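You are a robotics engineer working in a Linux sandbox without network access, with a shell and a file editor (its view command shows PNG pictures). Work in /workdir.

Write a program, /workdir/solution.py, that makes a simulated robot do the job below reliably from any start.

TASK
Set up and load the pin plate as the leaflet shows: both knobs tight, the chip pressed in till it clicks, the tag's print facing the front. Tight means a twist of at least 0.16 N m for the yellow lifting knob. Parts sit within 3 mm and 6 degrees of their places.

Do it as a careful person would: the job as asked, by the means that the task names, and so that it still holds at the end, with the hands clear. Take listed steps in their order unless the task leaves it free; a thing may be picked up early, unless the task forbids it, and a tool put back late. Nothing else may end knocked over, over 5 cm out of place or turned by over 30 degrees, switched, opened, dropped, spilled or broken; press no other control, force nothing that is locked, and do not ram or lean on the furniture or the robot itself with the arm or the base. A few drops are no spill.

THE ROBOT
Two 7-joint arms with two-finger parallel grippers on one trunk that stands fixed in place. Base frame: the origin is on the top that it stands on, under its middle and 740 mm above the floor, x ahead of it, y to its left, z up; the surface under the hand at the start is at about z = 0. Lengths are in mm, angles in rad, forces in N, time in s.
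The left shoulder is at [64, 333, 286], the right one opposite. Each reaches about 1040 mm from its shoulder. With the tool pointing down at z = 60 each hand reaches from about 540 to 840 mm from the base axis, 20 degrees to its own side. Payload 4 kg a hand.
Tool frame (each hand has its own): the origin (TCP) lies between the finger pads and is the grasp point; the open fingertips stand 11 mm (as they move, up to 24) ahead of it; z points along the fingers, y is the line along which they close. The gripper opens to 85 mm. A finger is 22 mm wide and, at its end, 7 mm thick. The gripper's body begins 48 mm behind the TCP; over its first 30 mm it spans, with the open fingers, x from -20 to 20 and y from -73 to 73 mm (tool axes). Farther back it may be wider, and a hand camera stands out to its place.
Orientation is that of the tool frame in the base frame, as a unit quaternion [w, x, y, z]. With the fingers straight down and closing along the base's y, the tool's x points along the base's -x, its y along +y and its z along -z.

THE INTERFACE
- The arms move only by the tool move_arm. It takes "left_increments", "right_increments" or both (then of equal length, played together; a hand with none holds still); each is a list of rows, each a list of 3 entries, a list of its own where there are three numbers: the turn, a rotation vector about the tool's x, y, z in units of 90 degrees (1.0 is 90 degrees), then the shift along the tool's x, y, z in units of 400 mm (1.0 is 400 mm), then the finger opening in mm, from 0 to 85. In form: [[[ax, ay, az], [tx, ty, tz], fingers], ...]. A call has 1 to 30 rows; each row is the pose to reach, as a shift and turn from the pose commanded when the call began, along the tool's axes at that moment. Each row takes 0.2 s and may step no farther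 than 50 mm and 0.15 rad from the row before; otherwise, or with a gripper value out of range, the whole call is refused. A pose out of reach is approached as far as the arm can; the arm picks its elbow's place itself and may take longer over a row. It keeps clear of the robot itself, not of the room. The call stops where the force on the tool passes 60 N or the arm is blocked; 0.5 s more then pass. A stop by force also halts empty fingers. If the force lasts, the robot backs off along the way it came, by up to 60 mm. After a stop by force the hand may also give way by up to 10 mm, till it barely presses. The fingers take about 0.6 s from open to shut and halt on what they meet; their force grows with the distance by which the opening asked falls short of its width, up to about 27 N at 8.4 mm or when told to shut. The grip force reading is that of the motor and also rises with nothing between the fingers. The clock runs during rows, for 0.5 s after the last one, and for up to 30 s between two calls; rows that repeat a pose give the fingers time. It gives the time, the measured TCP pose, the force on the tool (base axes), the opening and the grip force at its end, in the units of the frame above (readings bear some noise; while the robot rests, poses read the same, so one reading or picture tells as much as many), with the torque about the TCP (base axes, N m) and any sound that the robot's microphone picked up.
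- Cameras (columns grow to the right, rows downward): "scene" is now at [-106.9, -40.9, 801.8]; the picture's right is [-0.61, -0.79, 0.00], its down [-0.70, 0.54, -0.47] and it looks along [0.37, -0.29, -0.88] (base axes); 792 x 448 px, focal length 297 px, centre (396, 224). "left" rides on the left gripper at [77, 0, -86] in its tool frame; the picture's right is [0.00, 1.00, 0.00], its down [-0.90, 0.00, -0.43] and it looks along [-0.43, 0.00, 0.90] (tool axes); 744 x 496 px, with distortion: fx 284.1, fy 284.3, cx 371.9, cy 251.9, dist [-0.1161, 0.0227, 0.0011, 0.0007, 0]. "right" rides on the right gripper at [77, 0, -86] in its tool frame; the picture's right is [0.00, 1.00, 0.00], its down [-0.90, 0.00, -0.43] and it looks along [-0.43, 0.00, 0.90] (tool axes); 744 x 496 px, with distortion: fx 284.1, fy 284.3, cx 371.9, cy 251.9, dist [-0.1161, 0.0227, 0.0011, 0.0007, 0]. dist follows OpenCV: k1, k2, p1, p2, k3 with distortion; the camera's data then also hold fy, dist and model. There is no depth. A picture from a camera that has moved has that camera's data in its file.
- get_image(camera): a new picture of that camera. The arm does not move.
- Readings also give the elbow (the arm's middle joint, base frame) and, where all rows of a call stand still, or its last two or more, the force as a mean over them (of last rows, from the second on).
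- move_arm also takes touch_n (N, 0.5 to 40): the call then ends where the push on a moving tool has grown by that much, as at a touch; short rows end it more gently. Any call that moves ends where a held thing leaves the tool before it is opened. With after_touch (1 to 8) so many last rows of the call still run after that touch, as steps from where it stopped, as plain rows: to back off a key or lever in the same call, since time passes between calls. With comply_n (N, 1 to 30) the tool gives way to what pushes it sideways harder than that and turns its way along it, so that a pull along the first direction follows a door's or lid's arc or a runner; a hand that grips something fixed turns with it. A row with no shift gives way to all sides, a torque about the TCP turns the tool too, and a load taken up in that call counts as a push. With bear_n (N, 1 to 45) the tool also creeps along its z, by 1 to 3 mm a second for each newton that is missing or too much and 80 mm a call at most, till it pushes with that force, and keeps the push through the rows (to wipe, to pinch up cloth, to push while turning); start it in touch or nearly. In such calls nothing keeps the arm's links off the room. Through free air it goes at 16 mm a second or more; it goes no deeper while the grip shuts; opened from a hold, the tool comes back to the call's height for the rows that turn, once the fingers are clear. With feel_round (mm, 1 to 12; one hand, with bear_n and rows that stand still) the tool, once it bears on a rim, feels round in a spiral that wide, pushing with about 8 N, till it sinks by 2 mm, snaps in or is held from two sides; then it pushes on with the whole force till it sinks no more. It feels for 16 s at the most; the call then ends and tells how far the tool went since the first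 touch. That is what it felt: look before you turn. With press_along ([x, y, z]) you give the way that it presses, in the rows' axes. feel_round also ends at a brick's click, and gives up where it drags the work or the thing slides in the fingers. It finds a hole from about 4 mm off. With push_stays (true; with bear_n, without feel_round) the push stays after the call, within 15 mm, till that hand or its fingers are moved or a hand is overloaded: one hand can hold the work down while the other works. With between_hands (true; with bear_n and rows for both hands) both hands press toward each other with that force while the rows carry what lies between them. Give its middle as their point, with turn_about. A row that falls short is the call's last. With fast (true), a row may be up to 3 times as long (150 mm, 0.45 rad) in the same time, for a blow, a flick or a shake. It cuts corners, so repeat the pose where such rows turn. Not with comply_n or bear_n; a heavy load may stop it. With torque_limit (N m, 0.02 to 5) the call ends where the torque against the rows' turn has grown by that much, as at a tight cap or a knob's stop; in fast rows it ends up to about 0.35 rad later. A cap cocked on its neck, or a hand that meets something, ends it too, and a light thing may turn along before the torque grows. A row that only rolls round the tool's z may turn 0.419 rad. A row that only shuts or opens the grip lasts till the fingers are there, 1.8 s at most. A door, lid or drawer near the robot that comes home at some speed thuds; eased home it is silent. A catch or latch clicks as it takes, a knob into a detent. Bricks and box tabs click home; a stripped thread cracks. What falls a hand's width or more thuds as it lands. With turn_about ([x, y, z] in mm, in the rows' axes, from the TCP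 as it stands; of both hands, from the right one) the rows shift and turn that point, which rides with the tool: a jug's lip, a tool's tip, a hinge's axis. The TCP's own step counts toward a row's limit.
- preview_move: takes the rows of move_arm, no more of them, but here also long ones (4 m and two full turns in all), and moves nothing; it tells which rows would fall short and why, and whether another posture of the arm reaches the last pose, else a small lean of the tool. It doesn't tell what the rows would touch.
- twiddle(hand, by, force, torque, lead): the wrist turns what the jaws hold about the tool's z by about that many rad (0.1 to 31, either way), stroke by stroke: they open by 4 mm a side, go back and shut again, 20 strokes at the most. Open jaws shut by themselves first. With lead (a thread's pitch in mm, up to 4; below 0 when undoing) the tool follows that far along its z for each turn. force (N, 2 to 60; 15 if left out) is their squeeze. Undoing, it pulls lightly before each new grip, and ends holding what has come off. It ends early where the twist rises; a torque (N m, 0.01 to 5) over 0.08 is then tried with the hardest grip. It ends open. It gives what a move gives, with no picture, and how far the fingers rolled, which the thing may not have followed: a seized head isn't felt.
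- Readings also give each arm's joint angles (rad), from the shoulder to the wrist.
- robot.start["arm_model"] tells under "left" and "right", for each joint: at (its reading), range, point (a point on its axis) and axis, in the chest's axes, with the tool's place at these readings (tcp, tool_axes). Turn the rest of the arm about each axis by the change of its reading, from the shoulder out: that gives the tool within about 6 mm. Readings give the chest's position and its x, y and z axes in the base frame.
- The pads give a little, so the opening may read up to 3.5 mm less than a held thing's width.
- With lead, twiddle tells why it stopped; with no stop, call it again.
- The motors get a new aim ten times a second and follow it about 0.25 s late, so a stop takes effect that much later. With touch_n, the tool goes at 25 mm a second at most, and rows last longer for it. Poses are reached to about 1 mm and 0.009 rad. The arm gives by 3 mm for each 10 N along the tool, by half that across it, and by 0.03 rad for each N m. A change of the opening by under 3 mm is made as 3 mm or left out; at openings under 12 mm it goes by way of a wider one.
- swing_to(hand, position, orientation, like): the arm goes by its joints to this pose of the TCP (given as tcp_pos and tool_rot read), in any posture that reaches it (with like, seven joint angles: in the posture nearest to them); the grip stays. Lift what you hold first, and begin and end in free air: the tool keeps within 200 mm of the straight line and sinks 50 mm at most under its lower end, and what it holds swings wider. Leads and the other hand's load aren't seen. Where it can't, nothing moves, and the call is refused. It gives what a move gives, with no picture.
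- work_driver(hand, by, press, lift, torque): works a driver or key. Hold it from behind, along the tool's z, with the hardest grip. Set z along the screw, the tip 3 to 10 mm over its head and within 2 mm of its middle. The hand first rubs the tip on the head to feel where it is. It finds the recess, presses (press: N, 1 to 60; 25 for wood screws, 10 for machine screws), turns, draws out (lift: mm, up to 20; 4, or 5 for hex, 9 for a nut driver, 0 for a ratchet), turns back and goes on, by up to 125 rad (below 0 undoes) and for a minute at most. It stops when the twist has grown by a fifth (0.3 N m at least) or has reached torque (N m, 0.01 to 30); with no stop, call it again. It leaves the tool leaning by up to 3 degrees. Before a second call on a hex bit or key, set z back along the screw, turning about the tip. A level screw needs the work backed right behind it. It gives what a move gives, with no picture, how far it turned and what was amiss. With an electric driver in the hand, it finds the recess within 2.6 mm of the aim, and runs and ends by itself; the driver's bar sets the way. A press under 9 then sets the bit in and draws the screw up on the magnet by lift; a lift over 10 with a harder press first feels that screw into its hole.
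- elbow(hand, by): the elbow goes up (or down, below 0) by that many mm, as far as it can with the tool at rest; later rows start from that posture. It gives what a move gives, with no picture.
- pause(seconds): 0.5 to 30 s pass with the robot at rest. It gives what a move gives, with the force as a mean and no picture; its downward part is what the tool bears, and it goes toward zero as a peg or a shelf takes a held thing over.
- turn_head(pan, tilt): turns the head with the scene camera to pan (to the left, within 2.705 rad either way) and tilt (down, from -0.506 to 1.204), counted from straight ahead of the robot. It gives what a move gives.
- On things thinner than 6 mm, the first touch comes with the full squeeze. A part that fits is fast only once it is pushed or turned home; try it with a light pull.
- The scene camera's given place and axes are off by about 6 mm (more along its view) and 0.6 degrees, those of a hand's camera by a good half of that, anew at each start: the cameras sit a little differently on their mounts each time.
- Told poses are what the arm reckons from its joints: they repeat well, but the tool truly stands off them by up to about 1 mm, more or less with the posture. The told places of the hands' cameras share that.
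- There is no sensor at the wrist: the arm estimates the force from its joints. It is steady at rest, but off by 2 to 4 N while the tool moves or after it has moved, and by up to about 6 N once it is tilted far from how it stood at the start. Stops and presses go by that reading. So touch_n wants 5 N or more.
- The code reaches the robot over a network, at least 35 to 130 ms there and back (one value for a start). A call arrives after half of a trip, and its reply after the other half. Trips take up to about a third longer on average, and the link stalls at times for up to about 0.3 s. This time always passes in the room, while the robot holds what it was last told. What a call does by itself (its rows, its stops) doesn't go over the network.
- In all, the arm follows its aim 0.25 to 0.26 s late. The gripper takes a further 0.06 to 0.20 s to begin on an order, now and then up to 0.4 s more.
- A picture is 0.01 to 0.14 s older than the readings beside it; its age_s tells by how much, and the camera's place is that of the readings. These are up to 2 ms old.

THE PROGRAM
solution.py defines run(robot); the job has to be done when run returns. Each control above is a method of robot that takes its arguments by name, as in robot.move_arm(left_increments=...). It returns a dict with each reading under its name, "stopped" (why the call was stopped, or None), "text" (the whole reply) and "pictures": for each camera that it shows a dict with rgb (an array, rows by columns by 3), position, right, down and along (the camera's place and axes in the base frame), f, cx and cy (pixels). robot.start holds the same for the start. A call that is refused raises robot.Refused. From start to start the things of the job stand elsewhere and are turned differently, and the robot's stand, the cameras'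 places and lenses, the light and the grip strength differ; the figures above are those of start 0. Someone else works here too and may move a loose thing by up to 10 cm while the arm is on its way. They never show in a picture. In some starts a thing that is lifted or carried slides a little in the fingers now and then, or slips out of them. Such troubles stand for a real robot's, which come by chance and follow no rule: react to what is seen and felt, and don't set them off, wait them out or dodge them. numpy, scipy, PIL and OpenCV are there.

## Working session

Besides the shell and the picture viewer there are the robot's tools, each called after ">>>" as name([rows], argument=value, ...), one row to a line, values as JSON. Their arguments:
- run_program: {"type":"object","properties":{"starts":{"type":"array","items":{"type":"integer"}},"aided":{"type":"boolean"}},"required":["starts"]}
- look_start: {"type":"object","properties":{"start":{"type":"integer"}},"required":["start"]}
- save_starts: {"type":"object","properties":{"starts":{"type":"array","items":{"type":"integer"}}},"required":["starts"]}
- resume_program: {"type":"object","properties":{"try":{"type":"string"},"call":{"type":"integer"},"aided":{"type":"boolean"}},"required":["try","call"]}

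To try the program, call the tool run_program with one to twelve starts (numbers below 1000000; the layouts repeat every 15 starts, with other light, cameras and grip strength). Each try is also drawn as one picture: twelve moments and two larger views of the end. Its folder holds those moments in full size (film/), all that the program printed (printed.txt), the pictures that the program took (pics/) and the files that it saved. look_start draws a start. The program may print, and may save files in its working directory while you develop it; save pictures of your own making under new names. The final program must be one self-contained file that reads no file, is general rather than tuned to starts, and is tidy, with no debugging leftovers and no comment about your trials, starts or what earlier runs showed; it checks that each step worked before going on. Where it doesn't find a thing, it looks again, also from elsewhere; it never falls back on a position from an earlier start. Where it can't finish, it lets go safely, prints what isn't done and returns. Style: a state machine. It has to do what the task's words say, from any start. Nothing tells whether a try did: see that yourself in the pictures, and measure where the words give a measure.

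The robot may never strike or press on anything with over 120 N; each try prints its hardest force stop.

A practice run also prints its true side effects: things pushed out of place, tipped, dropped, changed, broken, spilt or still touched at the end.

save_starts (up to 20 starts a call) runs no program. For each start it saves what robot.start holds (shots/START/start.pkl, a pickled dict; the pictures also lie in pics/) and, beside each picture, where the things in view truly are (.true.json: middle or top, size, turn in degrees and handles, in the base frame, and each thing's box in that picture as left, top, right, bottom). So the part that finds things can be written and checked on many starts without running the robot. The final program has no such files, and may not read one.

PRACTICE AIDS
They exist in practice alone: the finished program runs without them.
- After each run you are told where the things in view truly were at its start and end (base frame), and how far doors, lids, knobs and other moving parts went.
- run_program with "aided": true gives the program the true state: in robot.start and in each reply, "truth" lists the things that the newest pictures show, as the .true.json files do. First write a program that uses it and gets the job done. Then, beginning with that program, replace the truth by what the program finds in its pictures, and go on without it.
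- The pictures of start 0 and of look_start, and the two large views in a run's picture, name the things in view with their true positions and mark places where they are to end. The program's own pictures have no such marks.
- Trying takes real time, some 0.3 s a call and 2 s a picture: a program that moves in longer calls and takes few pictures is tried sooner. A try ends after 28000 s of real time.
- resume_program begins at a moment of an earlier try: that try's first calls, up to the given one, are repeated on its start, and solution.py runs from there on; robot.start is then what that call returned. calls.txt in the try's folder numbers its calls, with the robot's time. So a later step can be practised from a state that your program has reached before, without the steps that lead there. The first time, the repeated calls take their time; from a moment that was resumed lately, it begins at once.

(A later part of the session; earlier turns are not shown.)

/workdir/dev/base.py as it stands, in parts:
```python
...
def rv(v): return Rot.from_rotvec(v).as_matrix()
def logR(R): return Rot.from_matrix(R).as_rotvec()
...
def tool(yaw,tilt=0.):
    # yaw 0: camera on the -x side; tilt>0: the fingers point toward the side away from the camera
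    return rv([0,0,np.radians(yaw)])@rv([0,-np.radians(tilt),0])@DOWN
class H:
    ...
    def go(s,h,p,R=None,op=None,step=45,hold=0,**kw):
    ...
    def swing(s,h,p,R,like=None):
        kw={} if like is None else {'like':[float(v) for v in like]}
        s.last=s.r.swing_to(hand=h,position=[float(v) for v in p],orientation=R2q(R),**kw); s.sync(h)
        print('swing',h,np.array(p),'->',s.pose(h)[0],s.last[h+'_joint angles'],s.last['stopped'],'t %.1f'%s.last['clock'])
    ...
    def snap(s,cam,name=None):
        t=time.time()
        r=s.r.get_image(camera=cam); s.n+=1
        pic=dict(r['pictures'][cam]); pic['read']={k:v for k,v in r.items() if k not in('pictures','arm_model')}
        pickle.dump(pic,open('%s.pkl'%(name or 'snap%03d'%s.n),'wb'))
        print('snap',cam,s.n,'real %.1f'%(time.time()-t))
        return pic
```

```bash
cd /workdir; ls -R runs/002_start0 | head -80; ls; cat runs/002_start0/printed.txt | head -60; cat runs/002_start0/calls.txt
```

```text
runs/002_start0:
calls.txt
film
film.png
pics
printed.txt
snap001.pkl
snap002.pkl
snap003.pkl
snap004.pkl
snap005.pkl
snap006.pkl
snap007.pkl
snap008.pkl
snap009.pkl
snap010.pkl
snap011.pkl
solution.py

runs/002_start0/film:
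00_0s.png
01_0s.png
02_5s.png
03_5s.png
04_11s.png
05_11s.png
06_19s.png
07_19s.png
08_23s.png
09_23s.png
10_23s.png
11_23s.png

runs/002_start0/pics:
000_left.json
000_left.png
000_right.json
000_right.png
000_scene.json
000_scene.png
009_right.json
009_right.png
012_right.json
012_right.png
014_right.json
014_right.png
017_right.json
017_right.png
019_right.json
019_right.png
021_right.json
021_right.png
025_left.json
025_left.png
027_left.json
027_left.png
029_left.json
029_left.png
031_left.json
031_left.png
032_scene.json
032_scene.png
dev
pics
runs
shots
solution.py
start0
/workdir/runs/002_start0 ['.link', 'solution.py', 'printed.txt', 'pics'] ['Refused', 'start']
go right [ 250 -600  250] -> [ 249.8 -600.6  250.1] aerr 0.000 q [-0.822, 0.119, 0.159, 1.929, -0.021, 1.096, -2.152] F [-3.0, -1.1, 0.7] op 85.1 None t 2.0 real 1.9
clock: 2.0
left_tcp_pos: [451.8, -84.6, 276.0]
left_tool_rot: [0.0, 0.0, 1.0, 0.0]
left_contact_force: [0.0, -0.1, -0.2]
left_ft_torque: [0.02, 0.0, 0.0]
left_opening: 85.1
left_gripper_force: 0.0
left_joint angles: [0.888, 0.66, 0.162, 1.018, -0.099, 1.471, 2.393]
left_elbow: [227.9, 133.0, 618.0]
right_tcp_pos: [249.8, -600.6, 250.1]
right_tool_rot: [0.0, 0.0, 1.0, 0.0]
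right_contact_force: [-3.0, -1.1, 0.7]
right_ft_torque: [0.26, -0.43, 0.04]
right_opening: 85.1
right_gripper_force: 0.0
right_joint angles: [-0.822, 0.119, 0.159, 1.929, -0.021, 1.096, -2.152]
right_elbow: [89.9, -371.0, 704.1]
right joints allow a turn about the tool's z of: [0.873, -5.236]
chest position: [0.0, -0.0, 285.8]
chest axes: [[1.0, 0.0, 0.0], [0.0, 1.0, 0.0], [0.0, 0.0, 1.0]]
head pan, tilt: [-0.656, 1.084]
dict_keys(['stopped', 'text', 'clock', 'left_tcp_pos', 'left_tool_rot', 'left_contact_force', 'left_ft_torque', 'left_opening', 'left_gripper_force', 'left_joint angles', 'left_elbow', 'right_tcp_pos', 'right_tool_rot', 'right_contact_force', 'right_ft_torque', 'right_opening', 'right_gripper_force', 'right_joint angles', 'right_elbow', "right joints allow a turn about the tool's z of", 'chest position', 'chest axes', 'head pan, tilt', 'truth', 'pictures']) dict_keys([])
[250, -550, 60] every row is in reach
[250, -480, 60] every row is in reach
[200, -450, 60] right hand would fall short: row 1 (row 1: joint 4 at its end (1 is at the shoulder); short by 47.0 mm and 0.0 rad; no clear posture reaches the last pose from here; it does with the tool turned by [0.0, 0.262, 0.0] rad about the base axes)
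[200, -450, 60] every row is in reach
[250, -400, 60] every row is in reach
[250, -400, 60] every row is in reach
[180, -350, 60] every row is in reach
snap right 1 real 1.0
go right [ 250 -650  100] -> [ 250.2 -649.7  100.3] aerr 0.000 q [-0.934, 0.457, 0.138, 2.054, -0.103, 0.637, -2.0] F [-0.9, -0.2, 0.0] op 85.1 None t 5.1 real 2.0
snap right 2 real 1.2
go right [ 290 -560  120] -> [ 290.3 -559.6  120.3] aerr 0.006 q [-1.147, 0.394, -0.272, 2.117, -0.084, 0.707, -1.138] F [-2.1, -0.8, 0.1] op 85.1 None t 7.5 real 1.8
snap right 3 real 1.0
go right [ 300 -560  250] -> [ 300.5 -559.5  249.9] aerr 0.005 q [-1.121, 0.44, -0.602, 1.635, 0.248, 1.496, -0.065] F [-0.3, 0.6, -0.6] op 85.1 None t 10.7 real 2.2
snap right 4 real 1.4
go right [ 150 -600  250] -> [ 149.6 -600.3  249.5] aerr 0.005 q [-1.155, 0.494, -0.609, 1.836, 0.616, 1.662, 0.309] F [0.6, 0.8, -0.1] op 85.1 None t 12.4 real 1.2
snap right 5 real 0.9
go right [ 100 -580  250] -> [ 100.4 -579.3  249.7] aerr 0.003 q [-1.323, 0.326, -0.648, 2.011, 0.592, 1.508, 0.407] F [0.0, -0.2, -0.7] op 85.1 None t 13.6 real 0.7
snap right 6 real 0.8
go right [ 150 -700  300] -> [ 150.2 -699.5  299.4] aerr 0.004 q [-1.841, 0.248, -0.642, 1.655, 0.155, 1.293, 1.173] F [-0.9, -0.1, 0.1] op 85.1 None t 15.5 real 1.3
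go left [ 300 -200  200] -> [ 301.1 -200.3  200. ] aerr 0.005 q [0.707, 0.983, -1.136, 1.1, 0.86, 1.513, 3.06] F [0.6, 0.3, -0.6] op 85.1 None t 18.5 real 1.9
snap left 7 real 1.0
go left [ 230 -300  120] -> [ 230.7 -300.5  120.6] aerr 0.006 q [1.007, 1.175, -1.028, 0.829, 0.916, 1.487, 3.014] F [0.8, 0.0, -0.7] op 85.1 None t 20.1 real 1.0
snap left 8 real 0.9
go left [ 230 -200  250] -> [ 231.3 -272.   155.7] aerr 0.841 q [0.81, 1.449, -1.922, 1.093, 1.574, 1.798, 3.065] F [-0.3, -0.6, -0.6] op 85.1 None t 22.1 real 1.1
snap left 9 real 0.9
go left [ 150 -220  250] -> [ 230.7 -271.   155.9] aerr 1.064 q [0.803, 1.45, -1.925, 1.105, 1.571, 1.792, 3.06] F [0.1, 0.1, -0.3] op 85.1 None t 23.0 real 0.6
snap left 10 real 1.1
snap scene 11 real 0.6
1 2.0 s move_arm
2 2.1 s preview_move
3 2.2 s preview_move
4 2.3 s preview_move
5 2.5 s preview_move
6 2.6 s preview_move
7 2.7 s preview_move
8 2.8 s preview_move
9 3.0 s get_image
10 5.1 s move_arm
11 5.3 s get_image
12 7.5 s move_arm
13 7.6 s get_image
14 10.7 s move_arm
15 10.8 s get_image
16 12.4 s move_arm
17 12.6 s get_image
18 13.6 s move_arm
19 13.7 s get_image
20 15.5 s move_arm
21 18.5 s move_arm
22 18.6 s get_image
23 20.1 s move_arm
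24 20.2 s get_image
25 22.1 s move_arm
26 22.2 s get_image
27 23.0 s move_arm
28 23.2 s get_image
29 23.3 s get_image
```

View /workdir/runs/002_start0/film.png

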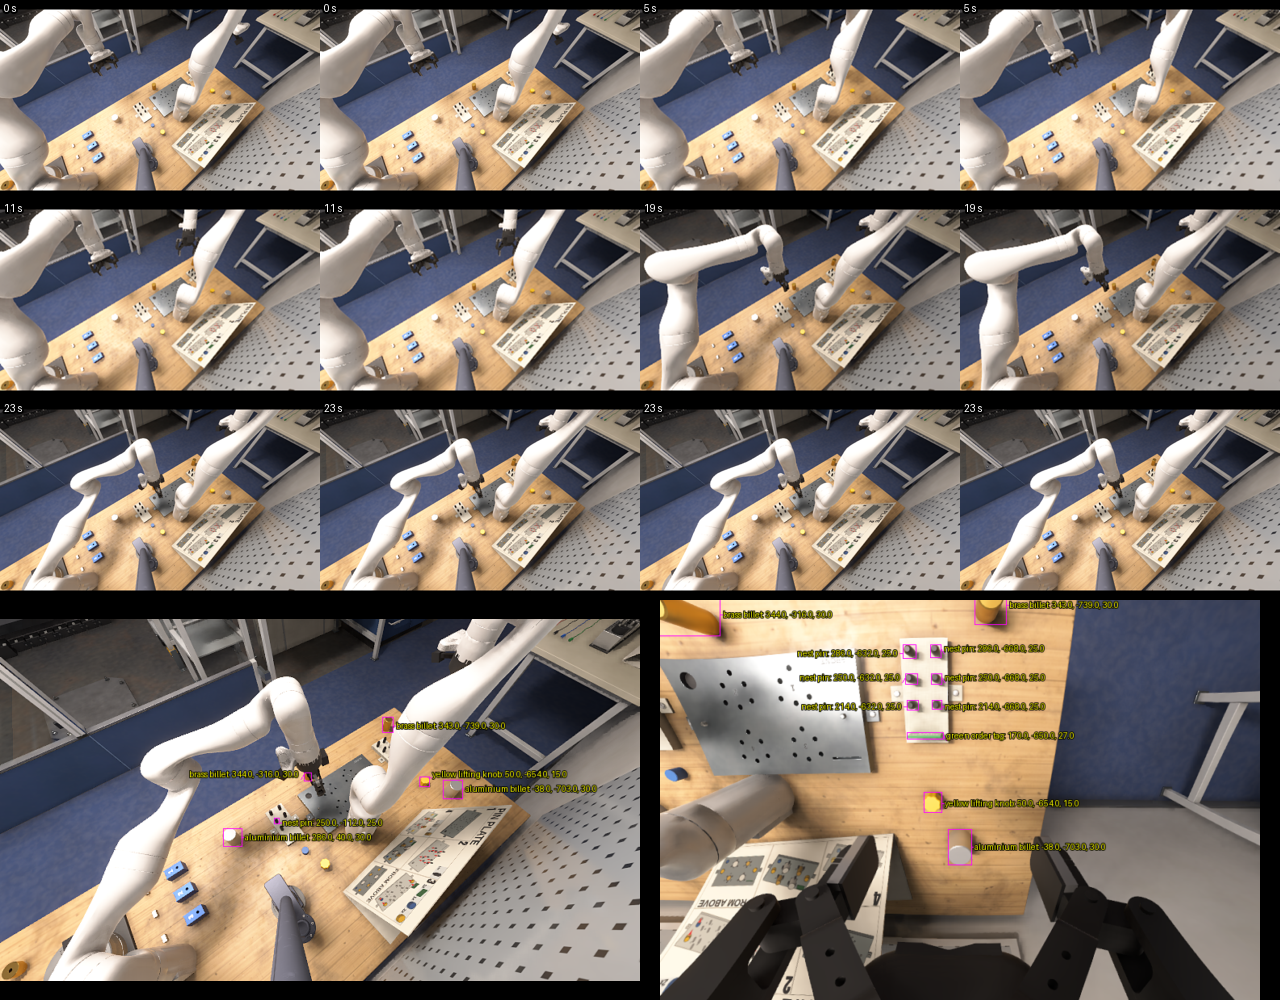

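```bash
cd /workdir; cat > dev/mont.py <<'EOF'
import sys
from PIL import Image, ImageDraw
def mont(files,out,cols=2,scale=1.0,crop=None):
    ims=[Image.open(f).convert('RGB') for f in files]
    if crop: ims=[i.crop(crop) for i in ims]
    ims=[i.resize((int(i.width*scale),int(i.height*scale)),Image.LANCZOS) for i in ims]
    w=max(i.width for i in ims);h=max(i.height for i in ims)
    W=Image.new('RGB',(w*cols,h*((len(ims)+cols-1)//cols)))
    for k,i in enumerate(ims):
        ImageDraw.Draw(i).text((3,3),files[k].split('/')[-1],fill=(255,0,255))
        W.paste(i,((k%cols)*w,(k//cols)*h))
    W.save(out)
if __name__=='__main__':
    import argparse
    a=argparse.ArgumentParser();a.add_argument('out');a.add_argument('files',nargs='+');a.add_argument('-c',type=int,default=2);a.add_argument('-s',type=float,default=1);a.add_argument('-r',default=None)
    a=a.parse_args(); mont(a.files,a.out,a.c,a.s,tuple(map(int,a.r.split(','))) if a.r else None)
EOF
P=runs/002_start0/pics; python3 dev/mont.py pics/m.png $P/012_right.png $P/014_right.png $P/019_right.png $P/021_right.png $P/025_left.png $P/027_left.png
```

```text
(no output)
```

View /workdir/pics/m.png

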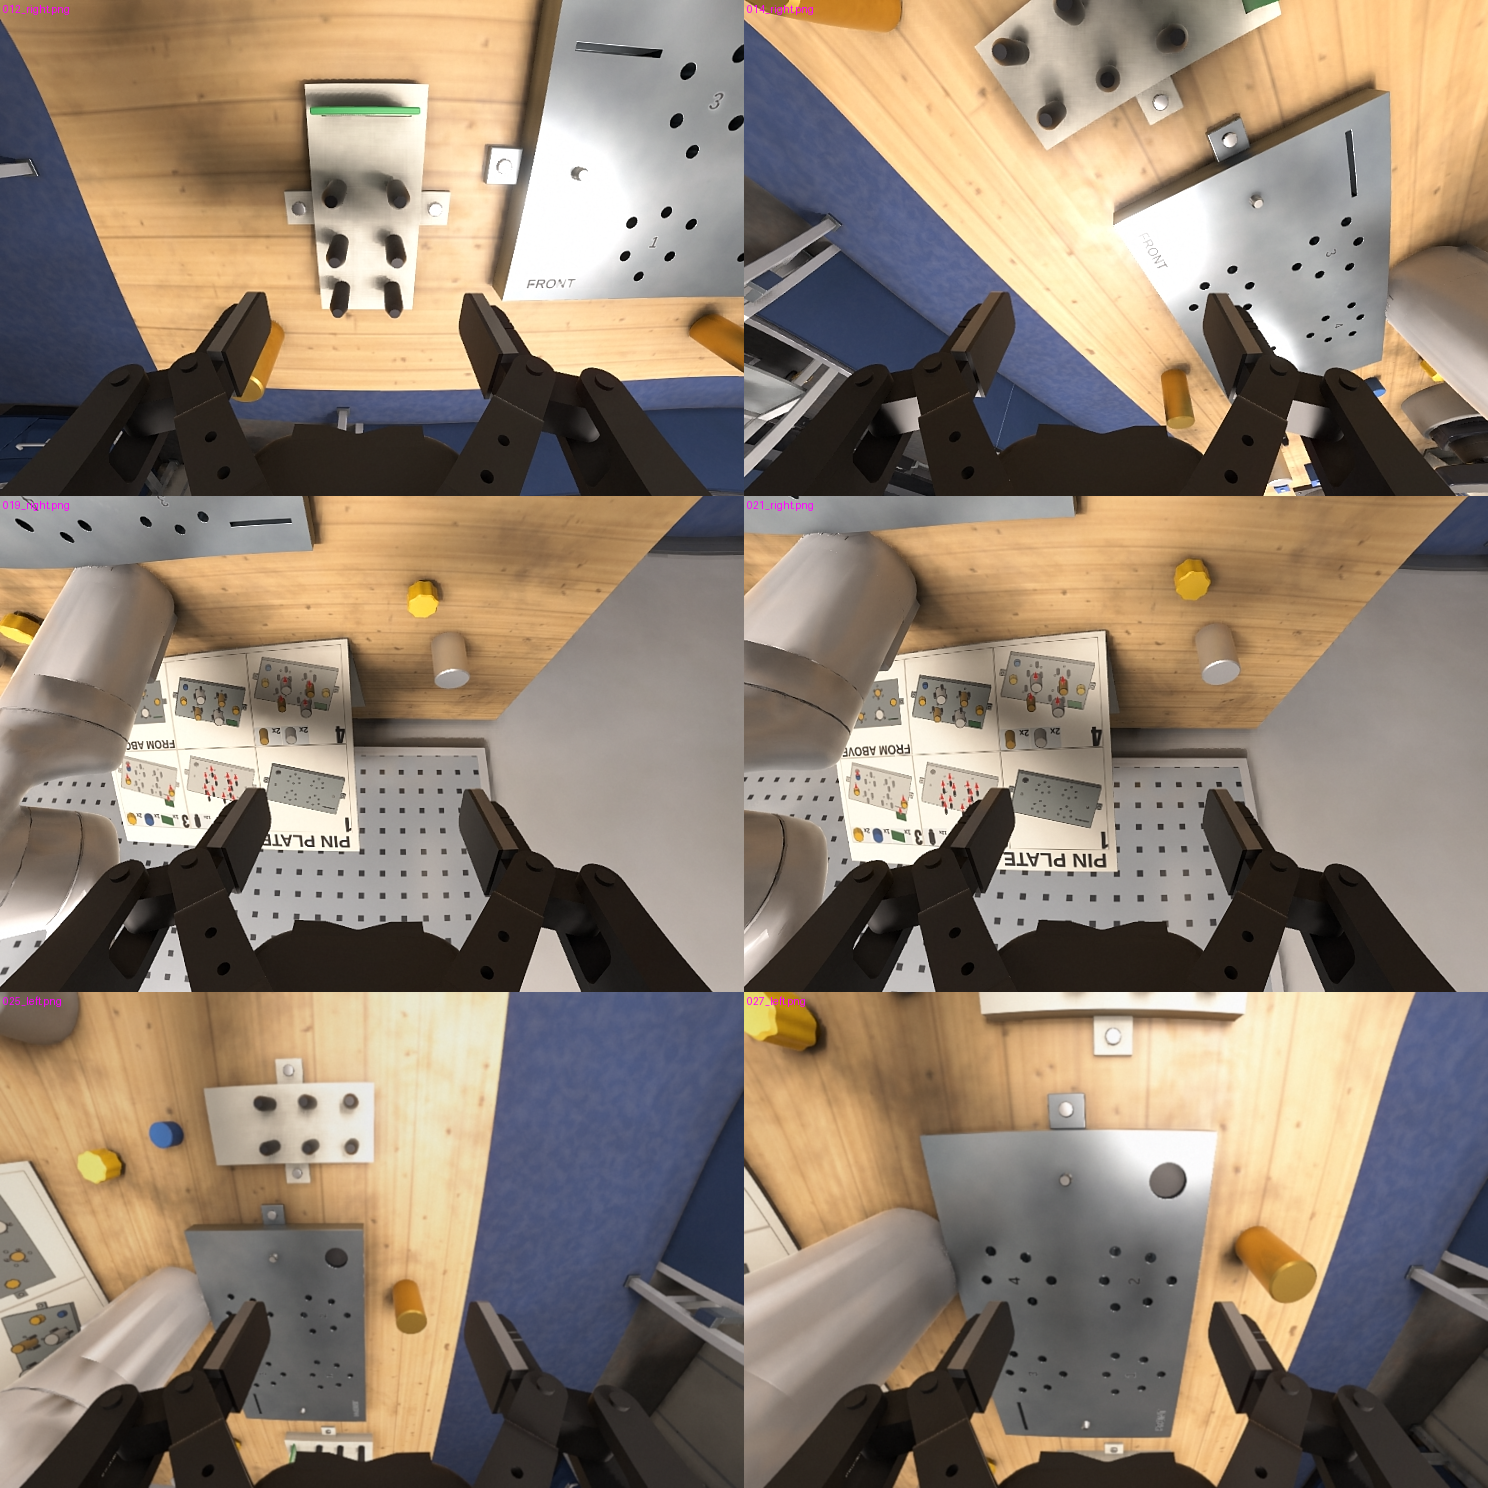

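```bash
cd /workdir; cat > dev/cam.py <<'EOF'
import numpy as np, cv2, pickle, json
np.set_printoptions(precision=2, suppress=True, linewidth=160)
def load(p):
    if p.endswith('.pkl'): return pickle.load(open(p,'rb'))
    d=json.load(open(p[:-4]+'.json')); d['rgb']=cv2.imread(p)[...,::-1].copy(); return d
def KD(p):
    K=np.array([[p['f'],0,p['cx']],[0,p.get('fy',p['f']),p['cy']],[0,0,1.]]); return K,np.array(p.get('dist',[0]*5),float)
def Rc(p): return np.array([p['right'],p['down'],p['along']],float).T
def ray(p,uv):
    K,D=KD(p); n=cv2.undistortPointsIter(np.array(uv,float).reshape(-1,1,2),K,D,None,None,(3,50,1e-9)).reshape(-1,2)
    return np.c_[n,np.ones(len(n))]@Rc(p).T
def onz(p,uv,z):
    d=ray(p,uv); o=np.array(p['position'],float); return o+d*((z-o[2])/d[:,2])[:,None]
def proj(p,X):
    K,D=KD(p); Xc=(np.array(X,float).reshape(-1,3)-p['position'])@Rc(p)
    x=Xc[:,0]/Xc[:,2];y=Xc[:,1]/Xc[:,2];r2=x*x+y*y;k=1+D[0]*r2+D[1]*r2*r2+D[4]*r2**3
    xd=x*k+2*D[2]*x*y+D[3]*(r2+2*x*x); yd=y*k+D[2]*(r2+2*y*y)+2*D[3]*x*y
    return np.c_[xd*K[0,0]+K[0,2],yd*K[1,1]+K[1,2]]
def tri(obs):
    A=np.zeros((3,3));b=np.zeros(3)
    for p,uv in obs:
        d=ray(p,uv)[0];d/=np.linalg.norm(d);M=np.eye(3)-np.outer(d,d);A+=M;b+=M@p['position']
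    return np.linalg.solve(A,b)
def rect(p,o,ex,ey,w,h,s=2):
    u,v=np.meshgrid(np.arange(int(w*s))/s,np.arange(int(h*s))/s)
    X=np.array(o)+u[...,None]*np.array(ex)+v[...,None]*np.array(ey)
    m=proj(p,X.reshape(-1,3)).reshape(u.shape+(2,)).astype(np.float32)
    return cv2.remap(p['rgb'],m[...,0],m[...,1],cv2.INTER_CUBIC)
def save(f,im): cv2.imwrite(f,im[...,::-1] if im.ndim==3 else im)
EOF
python3 -c "
import sys; sys.path.insert(0,'dev')
from cam import *
s=load('shots/0/pics/000_scene.png'); a=load('runs/002_start0/pics/019_right.png'); 
print(onz(s,[(523,236),(425,337),(483,402)],0))
print(onz(a,[(347,142)],0))
print(tri([(s,(633,230)),(a,(359,354))]))
print(tri([(s,(523,236)),(a,(347,142))]))
import pickle
from scipy.spatial.transform import Rotation as Rot
for st in (0,5,9):
  d=pickle.load(open(f'shots/{st}/start.pkl','rb'))
  for h in ('left','right'):
    m=d['arm_model'][h]; P=np.array(m['point']+[m['tcp']]);A=np.array(m['axis']);T=np.array(m['tool_axes']).T
    for i in range(7):
        R=Rot.from_rotvec(-A[i]*m['at'][i]).as_matrix()
        P[i+1:]=(P[i+1:]-P[i])@R.T+P[i];A[i+1:]=A[i+1:]@R.T;T=R@T
    if st==0: print(h,P+[0,0,285.8],A,T,sep='\n')
    else: print(P[-1], T.ravel())
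"

```

```text
[[ -34.27 -576.37    0.  ]
 [ -72.58 -160.38    0.  ]
 [-263.08 -175.01    0.  ]]
[[ -29.   -565.96    0.  ]]
[-184.97 -582.4   262.81]
[ -32.15 -569.75    1.78]
left
[[  60.    330.    157.5 ]
 [  60.01  335.4   285.8 ]
 [  59.92  341.73  496.23]
 [  59.98  335.4   706.55]
 [  59.95  329.04  914.96]
 [  59.93  328.82 1020.92]
 [  59.91  328.66 1188.32]
 [  59.86  328.68 1330.42]]
[[ 0.  0. -1.]
 [-0.  1.  0.]
 [-0. -0.  1.]
 [-0.  1. -0.]
 [-0. -0.  1.]
 [-0.  1. -0.]
 [-0.  0.  1.]]
[[-1.  0. -0.]
 [-0. -1.  0.]
 [-0.  0.  1.]]
right
[[  60.   -330.    157.5 ]
 [  59.95 -335.38  285.8 ]
 [  60.01 -341.78  496.26]
 [  59.99 -335.41  706.59]
 [  59.91 -329.06  914.99]
 [  59.91 -328.84 1020.89]
 [  59.81 -328.67 1188.39]
 [  59.76 -328.67 1330.39]]
[[ 0.  0.  1.]
 [-0.  1.  0.]
 [ 0.  0. -1.]
 [-0.  1.  0.]
 [ 0. -0. -1.]
 [-0.  1.  0.]
 [ 0.  0. -1.]]
[[-1. -0. -0.]
 [ 0. -1. -0.]
 [-0. -0.  1.]]
[  60.02  328.6  1044.66] [-1. -0.  0.  0. -1. -0.  0. -0.  1.]
[  60.08 -328.74 1044.65] [-1. -0. -0.  0. -1.  0. -0.  0.  1.]
[  59.76  328.58 1044.59] [-1. -0. -0.  0. -1. -0. -0. -0.  1.]
[  59.84 -328.63 1044.56] [-1. -0. -0.  0. -1.  0. -0.  0.  1.]
```

```bash
cd /workdir; python3 -c "
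import sys; sys.path.insert(0,'dev')
from cam import *
P='runs/002_start0/pics/'
a=load(P+'012_right.png'); b=load(P+'014_right.png'); c=load(P+'027_left.png'); d=load(P+'009_right.png'); e=load(P+'017_right.png')
print(tri([(a,(688,71)),(b,(602,221))]), tri([(a,(632,222)),(b,(488,269))]))
ims=[rect(p,(100,-560,20),(0,1,0),(1,0,0),340,220,2.2) for p in (b,c,d,e)]
save('pics/m.png',np.vstack([np.hstack(ims[:2]),np.hstack(ims[2:])]))
"

```

```text
[ 137.8  -460.37    8.79] [ 234.05 -459.9     7.89]
```

View /workdir/pics/m.png

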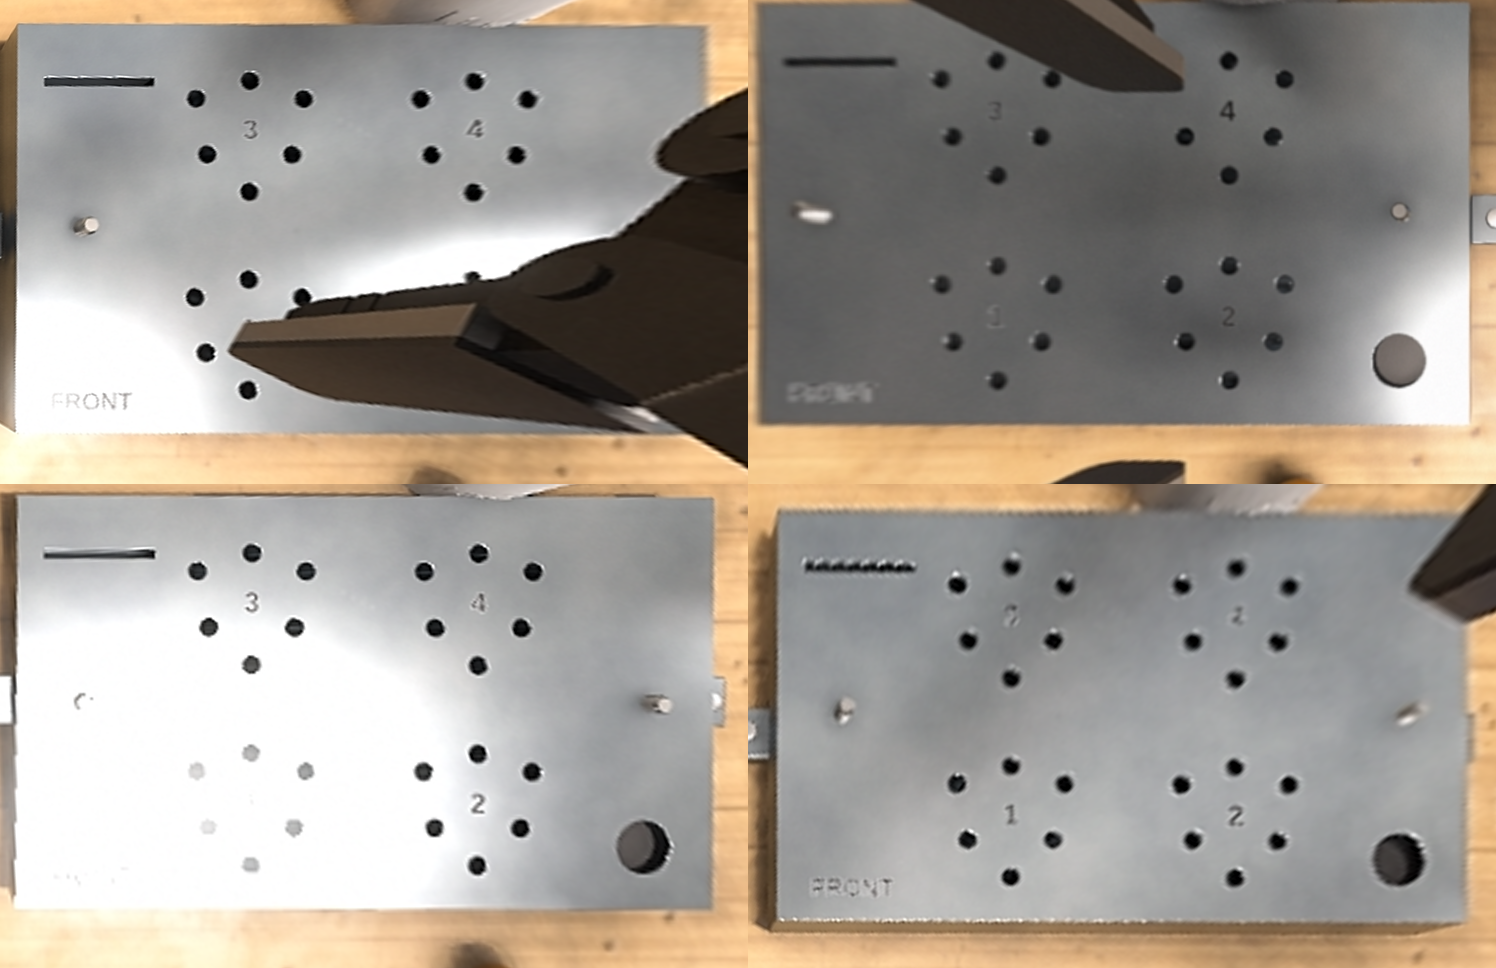

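```bash
cd /workdir; cat > dev/kin0.py <<'EOF'
class Kin:
    def __init__(s,start,h):
        m=start['arm_model'][h]; P=np.array(m['point']+[m['tcp']],float);A=np.array(m['axis'],float);T=np.array(m['tool_axes']).T
        A/=np.linalg.norm(A,axis=1)[:,None]
        for i in range(7):
            R=rv(-A[i]*m['at'][i]); P[i+1:]=(P[i+1:]-P[i])@R.T+P[i];A[i+1:]=A[i+1:]@R.T;T=R@T
        s.P=P+start['chest position'];s.A=A;s.T=Rot.from_matrix(T).as_matrix();s.lim=np.array(m['range'])
    def fk(s,q):
        R=np.eye(3);p=s.P[0];Ps=[];As=[]
        for i in range(7):
            Ps.append(p);As.append(R@s.A[i]);R=R@rv(s.A[i]*q[i]);p=p+R@(s.P[i+1]-s.P[i])
        return p,R@s.T,np.array(Ps),np.array(As)
    def ik(s,p,R,q):
        q=np.array(q,float)
        for it in range(80):
            pp,RR,Ps,As=s.fk(q); e=np.r_[p-pp,300*logR(R@RR.T)]
            if np.linalg.norm(e)<.1: return q
            J=np.r_[np.cross(As,pp-Ps).T,300*As.T]
            d=J.T@np.linalg.solve(J@J.T+100*np.eye(6),e); d*=min(1,.3/abs(d).max())
            q=np.clip(q+d,s.lim[:,0]+.03,s.lim[:,1]-.03)
        return None
def camtool(pos,at,up):
    # tool pose whose camera is at pos, looks at `at`, with the picture's top toward `up`
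    al=np.array(at,float)-pos;al/=np.linalg.norm(al);r=np.cross(al,up);r/=np.linalg.norm(r);dn=np.cross(al,r)
    C=np.array([[0,1,0],[-.9028,0,-.43],[-.43,0,.9028]]).T
    R=np.array([r,dn,al]).T@C.T;R=Rot.from_matrix(R).as_matrix()
    return np.array(pos)-R@[77,0,-86],R
EOF
cat > dev/t1.py <<'EOF'
exec(open('dev/base.py').read());exec(open('dev/kin0.py').read())
d=pickle.load(open('shots/0/start.pkl','rb'))
K={h:Kin(d,h) for h in('left','right')}
o=np.array([-33,-573,0.]);ex=np.array([-39,413,0.]);ey=np.array([-152,-12,263.]);n=np.cross(ey,ex);n=-n/np.linalg.norm(n)*np.sign(-n[0]); print(n)
rng=np.random.default_rng(0)
for h,u,v,off in [('right',.15,.25,[0,-20,40]),('right',.15,.7,[0,0,20]),('right',.45,.7,[-40,-80,60]),('right',.4,.25,[-60,-110,80]),('left',.85,.7,[0,0,20]),('left',.85,.25,[0,20,40]),('left',.55,.7,[-40,80,60]),('left',.6,.25,[-60,110,80])]:
    at=o+u*ex+v*ey;pos=at+n*170+off
    for up in ([1,0,0],[0,1,0],[0,-1,0],[-1,0,0]):
        p,R=camtool(pos,at,np.array(up,float))
        best=None
        for k in range(10):
            q0=np.array(d[h+'_joint angles'])+rng.normal(0,.8,7)*(k>0)
            q=K[h].ik(p,R,q0)
            if q is not None:
                el=K[h].fk(q)[2][3]
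                if best is None or el[2]>best[1][2]: best=(q,el,K[h].fk(q)[2][5])
        print(h,u,v,up,'cam',pos,'tcp',p,best)
EOF
python3 dev/t1.py
```

```text
[0.86 0.08 0.5 ]
right 0.15 0.25 [1, 0, 0] cam [  69.57 -520.22  191.01] tcp [ -35.71 -517.89  143.73] (array([-2.14,  0.21, -0.81,  2.5 ,  0.78,  0.83,  0.7 ]), array([   8.16, -396.66,  698.11]), array([  89.78, -531.92,  426.31]))
right 0.15 0.25 [0, 1, 0] cam [  69.57 -520.22  191.01] tcp [ -15.34 -549.2   118.37] (array([-0.53,  1.04,  1.07,  2.1 ,  3.02, -1.05, -0.1 ]), array([ 371.17, -522.27,  493.97]), array([ 193.75, -691.22,  296.98]))
right 0.15 0.25 [0, -1, 0] cam [  69.57 -520.22  191.01] tcp [ -13.75 -484.16  119.73] None
right 0.15 0.25 [-1, 0, 0] cam [  69.57 -520.22  191.01] tcp [   6.62 -515.46   94.37] (array([-0.48,  1.09,  0.23,  2.26,  0.57,  1.03, -3.02]), array([ 389.21, -508.36,  477.8 ]), array([ 305.4 , -519.58,  175.01]))
right 0.15 0.7 [1, 0, 0] cam [   1.17 -505.62  289.36] tcp [-107.59 -510.66  251.02] (array([-1.84, -0.28, -0.09,  2.42,  0.59,  0.87,  1.36]), array([  86.76, -214.21,  689.51]), array([  40.33, -475.23,  520.56]))
right 0.15 0.7 [0, 1, 0] cam [   1.17 -505.62  289.36] tcp [ -86.47 -546.53  226.35] (array([-0.42,  0.95,  1.48,  2.2 ,  0.05,  0.97, -3.02]), array([ 371.34, -479.76,  526.29]), array([ 147.95, -657.8 ,  395.05]))
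right 0.15 0.7 [0, -1, 0] cam [   1.17 -505.62  289.36] tcp [ -90.51 -481.65  223.45] None
right 0.15 0.7 [-1, 0, 0] cam [   1.17 -505.62  289.36] tcp [ -69.39 -517.52  198.78] (array([-1.19,  0.96, -0.52,  2.48,  0.88,  1.58,  2.57]), array([ 181.18, -649.65,  531.2 ]), array([ 234.96, -510.36,  254.54]))
right 0.45 0.7 [1, 0, 0] cam [ -50.53 -461.72  329.36] tcp [-139.04 -431.    261.92] (array([-2.67,  0.04, -0.51,  2.09,  0.39,  1.32,  2.03]), array([  45.33, -330.44,  706.39]), array([ -94.9 , -557.89,  540.75]))
right 0.45 0.7 [0, 1, 0] cam [ -50.53 -461.72  329.36] tcp [-118.6  -454.06  236.45] (array([-0.95,  0.63,  1.11,  2.15,  0.28,  1.24, -3.02]), array([ 199.25, -540.88,  622.39]), array([   9.19, -675.31,  411.11]))
right 0.45 0.7 [0, -1, 0] cam [ -50.53 -461.72  329.36] tcp [-105.33 -392.98  254.55] None
right 0.45 0.7 [-1, 0, 0] cam [ -50.53 -461.72  329.36] tcp [ -84.89 -416.04  229.07] None
right 0.4 0.25 [1, 0, 0] cam [  -0.18 -506.97  231.01] tcp [ -75.44 -462.95  155.36] (array([-1.97,  0.35,  0.08,  2.19,  0.21,  1.1 ,  1.9 ]), array([  -0.25, -459.62,  681.59]), array([ -81.78, -618.5 ,  422.86]))
right 0.4 0.25 [0, 1, 0] cam [  -0.18 -506.97  231.01] tcp [ -52.7  -485.13  130.56] (array([-1.97,  0.84, -0.48,  2.  ,  0.52,  1.48,  2.4 ]), array([ -65.68, -613.39,  570.36]), array([  33.95, -731.54,  296.59]))
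right 0.4 0.25 [0, -1, 0] cam [  -0.18 -506.97  231.01] tcp [ -38.88 -427.29  156.99] None
right 0.4 0.25 [-1, 0, 0] cam [  -0.18 -506.97  231.01] tcp [ -16.14 -449.47  132.2 ] (array([-0.81,  0.66,  0.18,  2.44,  0.47,  0.97, -2.35]), array([ 233.55, -521.67,  617.78]), array([ 220.11, -550.06,  304.98]))
left 0.85 0.7 [1, 0, 0] cam [ -26.13 -216.52  289.36] tcp [-134.89 -221.56  251.02] (array([ 1.71,  0.57,  0.09,  1.39, -0.61,  1.1 , -1.34]), array([ 33.22, 104.07, 639.78]), array([  13.34, -186.14,  520.4 ]))
left 0.85 0.7 [0, 1, 0] cam [ -26.13 -216.52  289.36] tcp [-113.77 -257.43  226.35] (array([ 1.29,  1.35, -1.18,  0.51,  0.14,  1.79,  3.02]), array([181.93, -60.53, 384.71]), array([ 120.81, -368.81,  394.75]))
left 0.85 0.7 [0, -1, 0] cam [ -26.13 -216.52  289.36] tcp [-117.81 -192.55  223.45] (array([ 1.43,  0.52, -0.04,  2.08, -1.7 ,  0.85,  1.29]), array([ 94.46, 122.45, 650.22]), array([100.08, -38.31, 380.05]))
left 0.85 0.7 [-1, 0, 0] cam [ -26.13 -216.52  289.36] tcp [ -96.69 -228.42  198.78] (array([ 1.33,  1.05,  0.05,  1.38, -1.3 ,  1.61,  2.6 ]), array([151.78, -24.34, 493.38]), array([ 207.67, -220.93,  254.44]))
left 0.85 0.25 [1, 0, 0] cam [  42.27 -191.12  191.01] tcp [ -62.2  -203.92  143.61] (array([ 1.69,  0.59,  0.18,  1.76, -0.82,  0.72, -0.89]), array([ 37.15,  97.07, 635.5 ]), array([  58.77, -129.55,  418.61]))
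left 0.85 0.25 [0, 1, 0] cam [  42.27 -191.12  191.01] tcp [ -36.34 -242.32  123.75] (array([ 1.13,  1.27, -0.77,  0.85, -0.09,  1.52, -2.99]), array([237.64, -29.46, 413.64]), array([ 190.39, -325.08,  317.48]))
left 0.85 0.25 [0, -1, 0] cam [  42.27 -191.12  191.01] tcp [ -44.89 -178.23  116.44] (array([ 1.43,  0.76,  0.17,  2.23, -1.96,  1.05,  1.81]), array([105.15,  42.15, 589.4 ]), array([146.63,   1.4 , 280.39]))
left 0.85 0.25 [-1, 0, 0] cam [  42.27 -191.12  191.01] tcp [ -19.04 -216.62   96.59] (array([ 1.16,  1.2 , -0.03,  1.35, -1.14,  1.5 ,  2.85]), array([222.01, -26.72, 439.34]), array([ 278.38, -194.12,  179.21]))
left 0.55 0.7 [1, 0, 0] cam [ -54.43 -260.42  329.36] tcp [-140.18 -302.35  264.45] (array([ 1.73,  0.54, -0.3 ,  1.47, -2.7 , -0.61,  0.94]), array([ 32.07, 117.4 , 647.86]), array([-107.22, -135.3 ,  522.94]))
left 0.55 0.7 [0, 1, 0] cam [ -54.43 -260.42  329.36] tcp [-103.59 -340.46  262.25] (array([ 1.39,  1.02, -0.57,  0.64, -0.14,  1.45,  3.02]), array([130.97, -19.24, 509.6 ]), array([  79.37, -329.41,  511.64]))
left 0.55 0.7 [0, -1, 0] cam [ -54.43 -260.42  329.36] tcp [-121.36 -282.75  238.  ] (array([ 1.8 ,  0.51,  0.06,  2.07, -2.7 ,  0.53,  2.11]), array([ 18.2 , 130.32, 653.83]), array([-11.44, -35.42, 388.28]))
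left 0.55 0.7 [-1, 0, 0] cam [ -54.43 -260.42  329.36] tcp [ -84.77 -320.85  235.8 ] (array([ 1.33,  0.86, -0.07,  1.35, -1.2 ,  1.16,  2.75]), array([140.62,  22.64, 561.66]), array([ 175.08, -229.47,  376.94]))
left 0.6 0.25 [1, 0, 0] cam [  -7.98 -204.37  231.01] tcp [ -80.75 -258.1   159.3 ] (array([ 2.61,  1.67,  2.15,  1.88, -1.91,  1.64, -0.89]), array([-293.66,  106.06,  240.19]), array([-95.54, -72.62, 406.59]))
left 0.6 0.25 [0, 1, 0] cam [  -7.98 -204.37  231.01] tcp [ -42.39 -292.74  165.19] (array([ 1.16,  0.92, -0.72,  1.23,  0.1 ,  0.96,  3.02]), array([198.02,  29.03, 545.55]), array([  99.77, -249.09,  436.62]))
left 0.6 0.25 [0, -1, 0] cam [  -7.98 -204.37  231.01] tcp [ -59.07 -238.53  133.3 ] (array([ 1.77,  0.77,  0.07,  2.33, -2.99,  1.06,  2.53]), array([  8.15,  42.14, 588.32]), array([ 14.49,  26.97, 274.32]))
left 0.6 0.25 [-1, 0, 0] cam [  -7.98 -204.37  231.01] tcp [ -20.72 -273.17  139.19] (array([-1.76, -0.87, -2.89,  1.65,  1.7 , -1.2 ,  0.08]), array([104.59,   8.99, 554.7 ]), array([ 209.95, -149.54,  304.43]))
```

```bash
cd /workdir; cat > dev/e2.py <<'EOF'
def run(robot):
    h=H(robot); K={a:Kin(robot.start,a) for a in('left','right')}
    o=np.array([-33,-573,0.]);ex=np.array([-39,413,0.]);ey=np.array([-152,-12,263.]);n=np.array([.86,.08,.5])
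    def view(a,pos,at,up,q0=None):
        p,R=camtool(np.array(pos,float),at,np.array(up,float))
        q=K[a].ik(p,R,q0 if q0 is not None else h.last[a+'_joint angles'])
        t=time.time()
        try: h.swing(a,p,R,q)
        except robot.Refused as e: print('refused',e); return
        print(q,time.time()-t)
        h.snap(a)
    def leaf(a,u,v,off,q0):
        at=o+u*ex+v*ey;view(a,at+n*170+off,at,[1,0,0],q0)
    leaf('right',.15,.7,[0,0,20],[-1.84, -0.28, -0.09,  2.42,  0.59,  0.87,  1.36])
    leaf('right',.45,.7,[-40,-80,60],[-2.67,  0.04, -0.51,  2.09,  0.39,  1.32,  2.03])
    leaf('right',.4,.25,[-60,-110,80],[-1.97,  0.35,  0.08,  2.19,  0.21,  1.1 ,  1.9 ])
    leaf('right',.15,.25,[0,-20,40],[-2.14,  0.21, -0.81,  2.5 ,  0.78,  0.83,  0.7 ])
    h.go('right',[50,-700,280],tool(180,0))
    view('right',[260,-650,150],[170,-650,30],[1,0,0])
    h.go('right',[150,-700,280],tool(90,0))
    h.go('right',[150,-700,280],tool(0,0))
    view('right',[70,-650,130],[170,-650,30],[-1,0,0])
    h.go('right',[150,-750,350],tool(0,0))
    h.go('left',[200,-150,350],tool(0,0))
    h.go('left',[100,-150,380],tool(90,0))
    leaf('left',.85,.7,[0,0,20],[ 1.71,  0.57,  0.09,  1.39, -0.61,  1.1 , -1.34])
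    leaf('left',.55,.7,[-20,80,60],None)
    leaf('left',.85,.25,[0,20,40],[ 1.69,  0.59,  0.18,  1.76, -0.82,  0.72, -0.89])
    h.go('left',[150,-100,250],tool(90,0))
    h.go('left',[180,-130,90],tool(0,0)); h.snap('left')
    h.go('left',[180,-130,90],tool(-90,30)); h.snap('left')
    h.go('left',[250,-70,70],tool(-90,45)); h.snap('left')
EOF
cat dev/base.py dev/kin0.py dev/e2.py > solution.py
```

```text
(no output)
```

>>> run_program(starts=[0], aided=true)

```text
start 0: the program ran to its end; ended at 63 s after 31 calls; force stops 0; side effects: none; picture: runs/003_start0/film.png
truly, at the start (base frame, mm): nest pin middle [286.0, -668.0, 25.0], turned 90.0 degrees; nest pin middle [286.0, -632.0, 25.0], turned 90.0 degrees; nest pin middle [250.0, -668.0, 25.0], turned 90.0 degrees; nest pin middle [286.0, -148.0, 25.0], turned 90.0 degrees; nest pin middle [286.0, -112.0, 25.0], turned 90.0 degrees; nest pin middle [250.0, -148.0, 25.0], turned 90.0 degrees; nest pin middle [250.0, -632.0, 25.0], turned 90.0 degrees; nest pin middle [214.0, -668.0, 25.0], turned 90.0 degrees; nest pin middle [214.0, -632.0, 25.0], turned 90.0 degrees; nest pin middle [250.0, -112.0, 25.0], turned 90.0 degrees; nest pin middle [214.0, -148.0, 25.0], turned 90.0 degrees; nest pin middle [214.0, -112.0, 25.0], turned 90.0 degrees; brass billet middle [343.0, -739.0, 30.0], turned 109.0 degrees; aluminium billet middle [286.0, 40.0, 30.0], turned -28.0 degrees; aluminium billet middle [-38.0, -703.0, 30.0], turned 36.0 degrees; brass billet middle [344.0, -316.0, 30.0], turned 36.0 degrees
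truly, at the end (base frame, mm): nest pin middle [286.0, -668.0, 25.0], turned 90.0 degrees; nest pin middle [286.0, -632.0, 25.0], turned 90.0 degrees; nest pin middle [250.0, -668.0, 25.0], turned 90.0 degrees; nest pin middle [286.0, -148.0, 25.0], turned 90.0 degrees; nest pin middle [286.0, -112.0, 25.0], turned 90.0 degrees; nest pin middle [250.0, -148.0, 25.0], turned 90.0 degrees; nest pin middle [250.0, -632.0, 25.0], turned 90.0 degrees; nest pin middle [214.0, -668.0, 25.0], turned 90.0 degrees; nest pin middle [214.0, -632.0, 25.0], turned 90.0 degrees; nest pin middle [250.0, -112.0, 25.0], turned 90.0 degrees; nest pin middle [214.0, -148.0, 25.0], turned 90.0 degrees; nest pin middle [214.0, -112.0, 25.0], turned 90.0 degrees; brass billet middle [343.0, -739.0, 30.0], turned 109.0 degrees; aluminium billet middle [286.0, 40.0, 30.0], turned -28.0 degrees; aluminium billet middle [-38.0, -703.0, 30.0], turned 36.0 degrees; brass billet middle [344.0, -316.0, 30.0], turned 36.0 degrees
 2.091, 0.717, 0.81, 0.414] None t 24.8
[-1.56  0.61 -0.66  2.09  0.74  0.82  0.39] 3.303910970687866
snap right 5 real 0.9
go right [ 150 -700  280] -> [ 150.1 -700.2  280.4] aerr 0.006 q [-1.684, 0.234, -0.433, 1.705, 0.103, 1.223, -0.349] F [-1.1, 0.9, -0.5] op 85.1 None t 28.0 real 2.1
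go right [ 150 -700  280] -> [ 150.3 -700.1  280. ] aerr 0.009 q [-1.48, 0.209, -0.18, 1.717, 0.044, 1.213, -1.859] F [-1.9, 0.7, -0.5] op 85.1 None t 31.0 real 2.0
swing right [ 171.32 -650.     74.69] -> [ 171.3 -649.4   74.3] [-1.796, 0.524, -0.323, 2.243, -0.463, 0.422, -1.197] None t 34.1
[-1.81  0.53 -0.34  2.25 -0.44  0.41 -1.22] 1.8775014877319336
snap right 6 real 1.1
go right [ 150 -750  350] -> [ 150.3 -749.5  350.8] aerr 0.006 q [-1.41, 0.279, -0.068, 1.388, 0.019, 1.471, -1.801] F [0.2, -0.1, -0.8] op 85.1 None t 36.2 real 1.4
go left [ 200 -150  350] -> [ 199.8 -150.4  350.1] aerr 0.005 q [1.342, 0.456, 0.098, 1.127, -0.038, 1.56, 1.887] F [0.8, 0.1, -1.8] op 85.1 None t 38.3 real 1.4
go left [ 100 -150  380] -> [ 100.1 -150.1  380.3] aerr 0.003 q [1.717, 0.417, 0.401, 1.114, -0.161, 1.637, 0.211] F [1.1, -0.7, -1.1] op 85.1 None t 41.3 real 2.3
swing left [-135.14 -221.71  250.81] -> [-135.  -221.3  250.8] [1.696, 0.571, 0.065, 1.393, -0.6, 1.093, -1.347] None t 46.6
[ 1.71  0.57  0.09  1.39 -0.61  1.1  -1.35] 3.8516910076141357
snap left 7 real 1.0
swing left [-126.29 -298.72  270.12] -> [-126.3 -298.9  269.9] [1.997, 0.489, 0.246, 1.527, -0.326, 0.56, -1.532] None t 49.1
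[ 2.01  0.49  0.26  1.53 -0.33  0.56 -1.53] 1.9608633518218994
snap left 8 real 1.1
swing left [ -62.44 -204.08  143.38] -> [ -61.6 -204.   143.2] [1.689, 0.592, 0.18, 1.749, -0.817, 0.731, -0.894] None t 52.0
[ 1.69  0.59  0.18  1.75 -0.82  0.72 -0.89] 1.862441062927246
snap left 9 real 1.0
go left [ 150 -100  250] -> [149.1 -98.9 250.5] aerr 0.007 q [1.459, 0.354, 0.131, 1.611, -0.047, 1.176, 0.258] F [0.1, 0.4, 0.0] op 85.1 None t 55.1 real 2.0
go left [ 180 -130   90] -> [ 179.6 -130.    90.1] aerr 0.003 q [1.154, 0.663, -0.244, 1.705, 0.206, 0.798, 1.648] F [0.8, -1.5, -0.7] op 85.1 None t 58.1 real 1.9
snap left 10 real 1.0
go left [ 180 -130   90] -> [ 179.1 -129.7   90.9] aerr 0.003 q [1.21, 0.522, 0.019, 2.236, 1.059, -0.222, 2.421] F [-0.1, -0.2, 0.6] op 85.1 None t 61.3 real 2.4
snap left 11 real 1.0
go left [250 -70  70] -> [249.3 -70.2  71.2] aerr 0.010 q [0.983, 0.731, 0.302, 2.484, 0.895, -0.976, 3.028] F [0.2, -0.6, 1.5] op 85.1 None t 62.9 real 1.3
snap left 12 real 1.1
```

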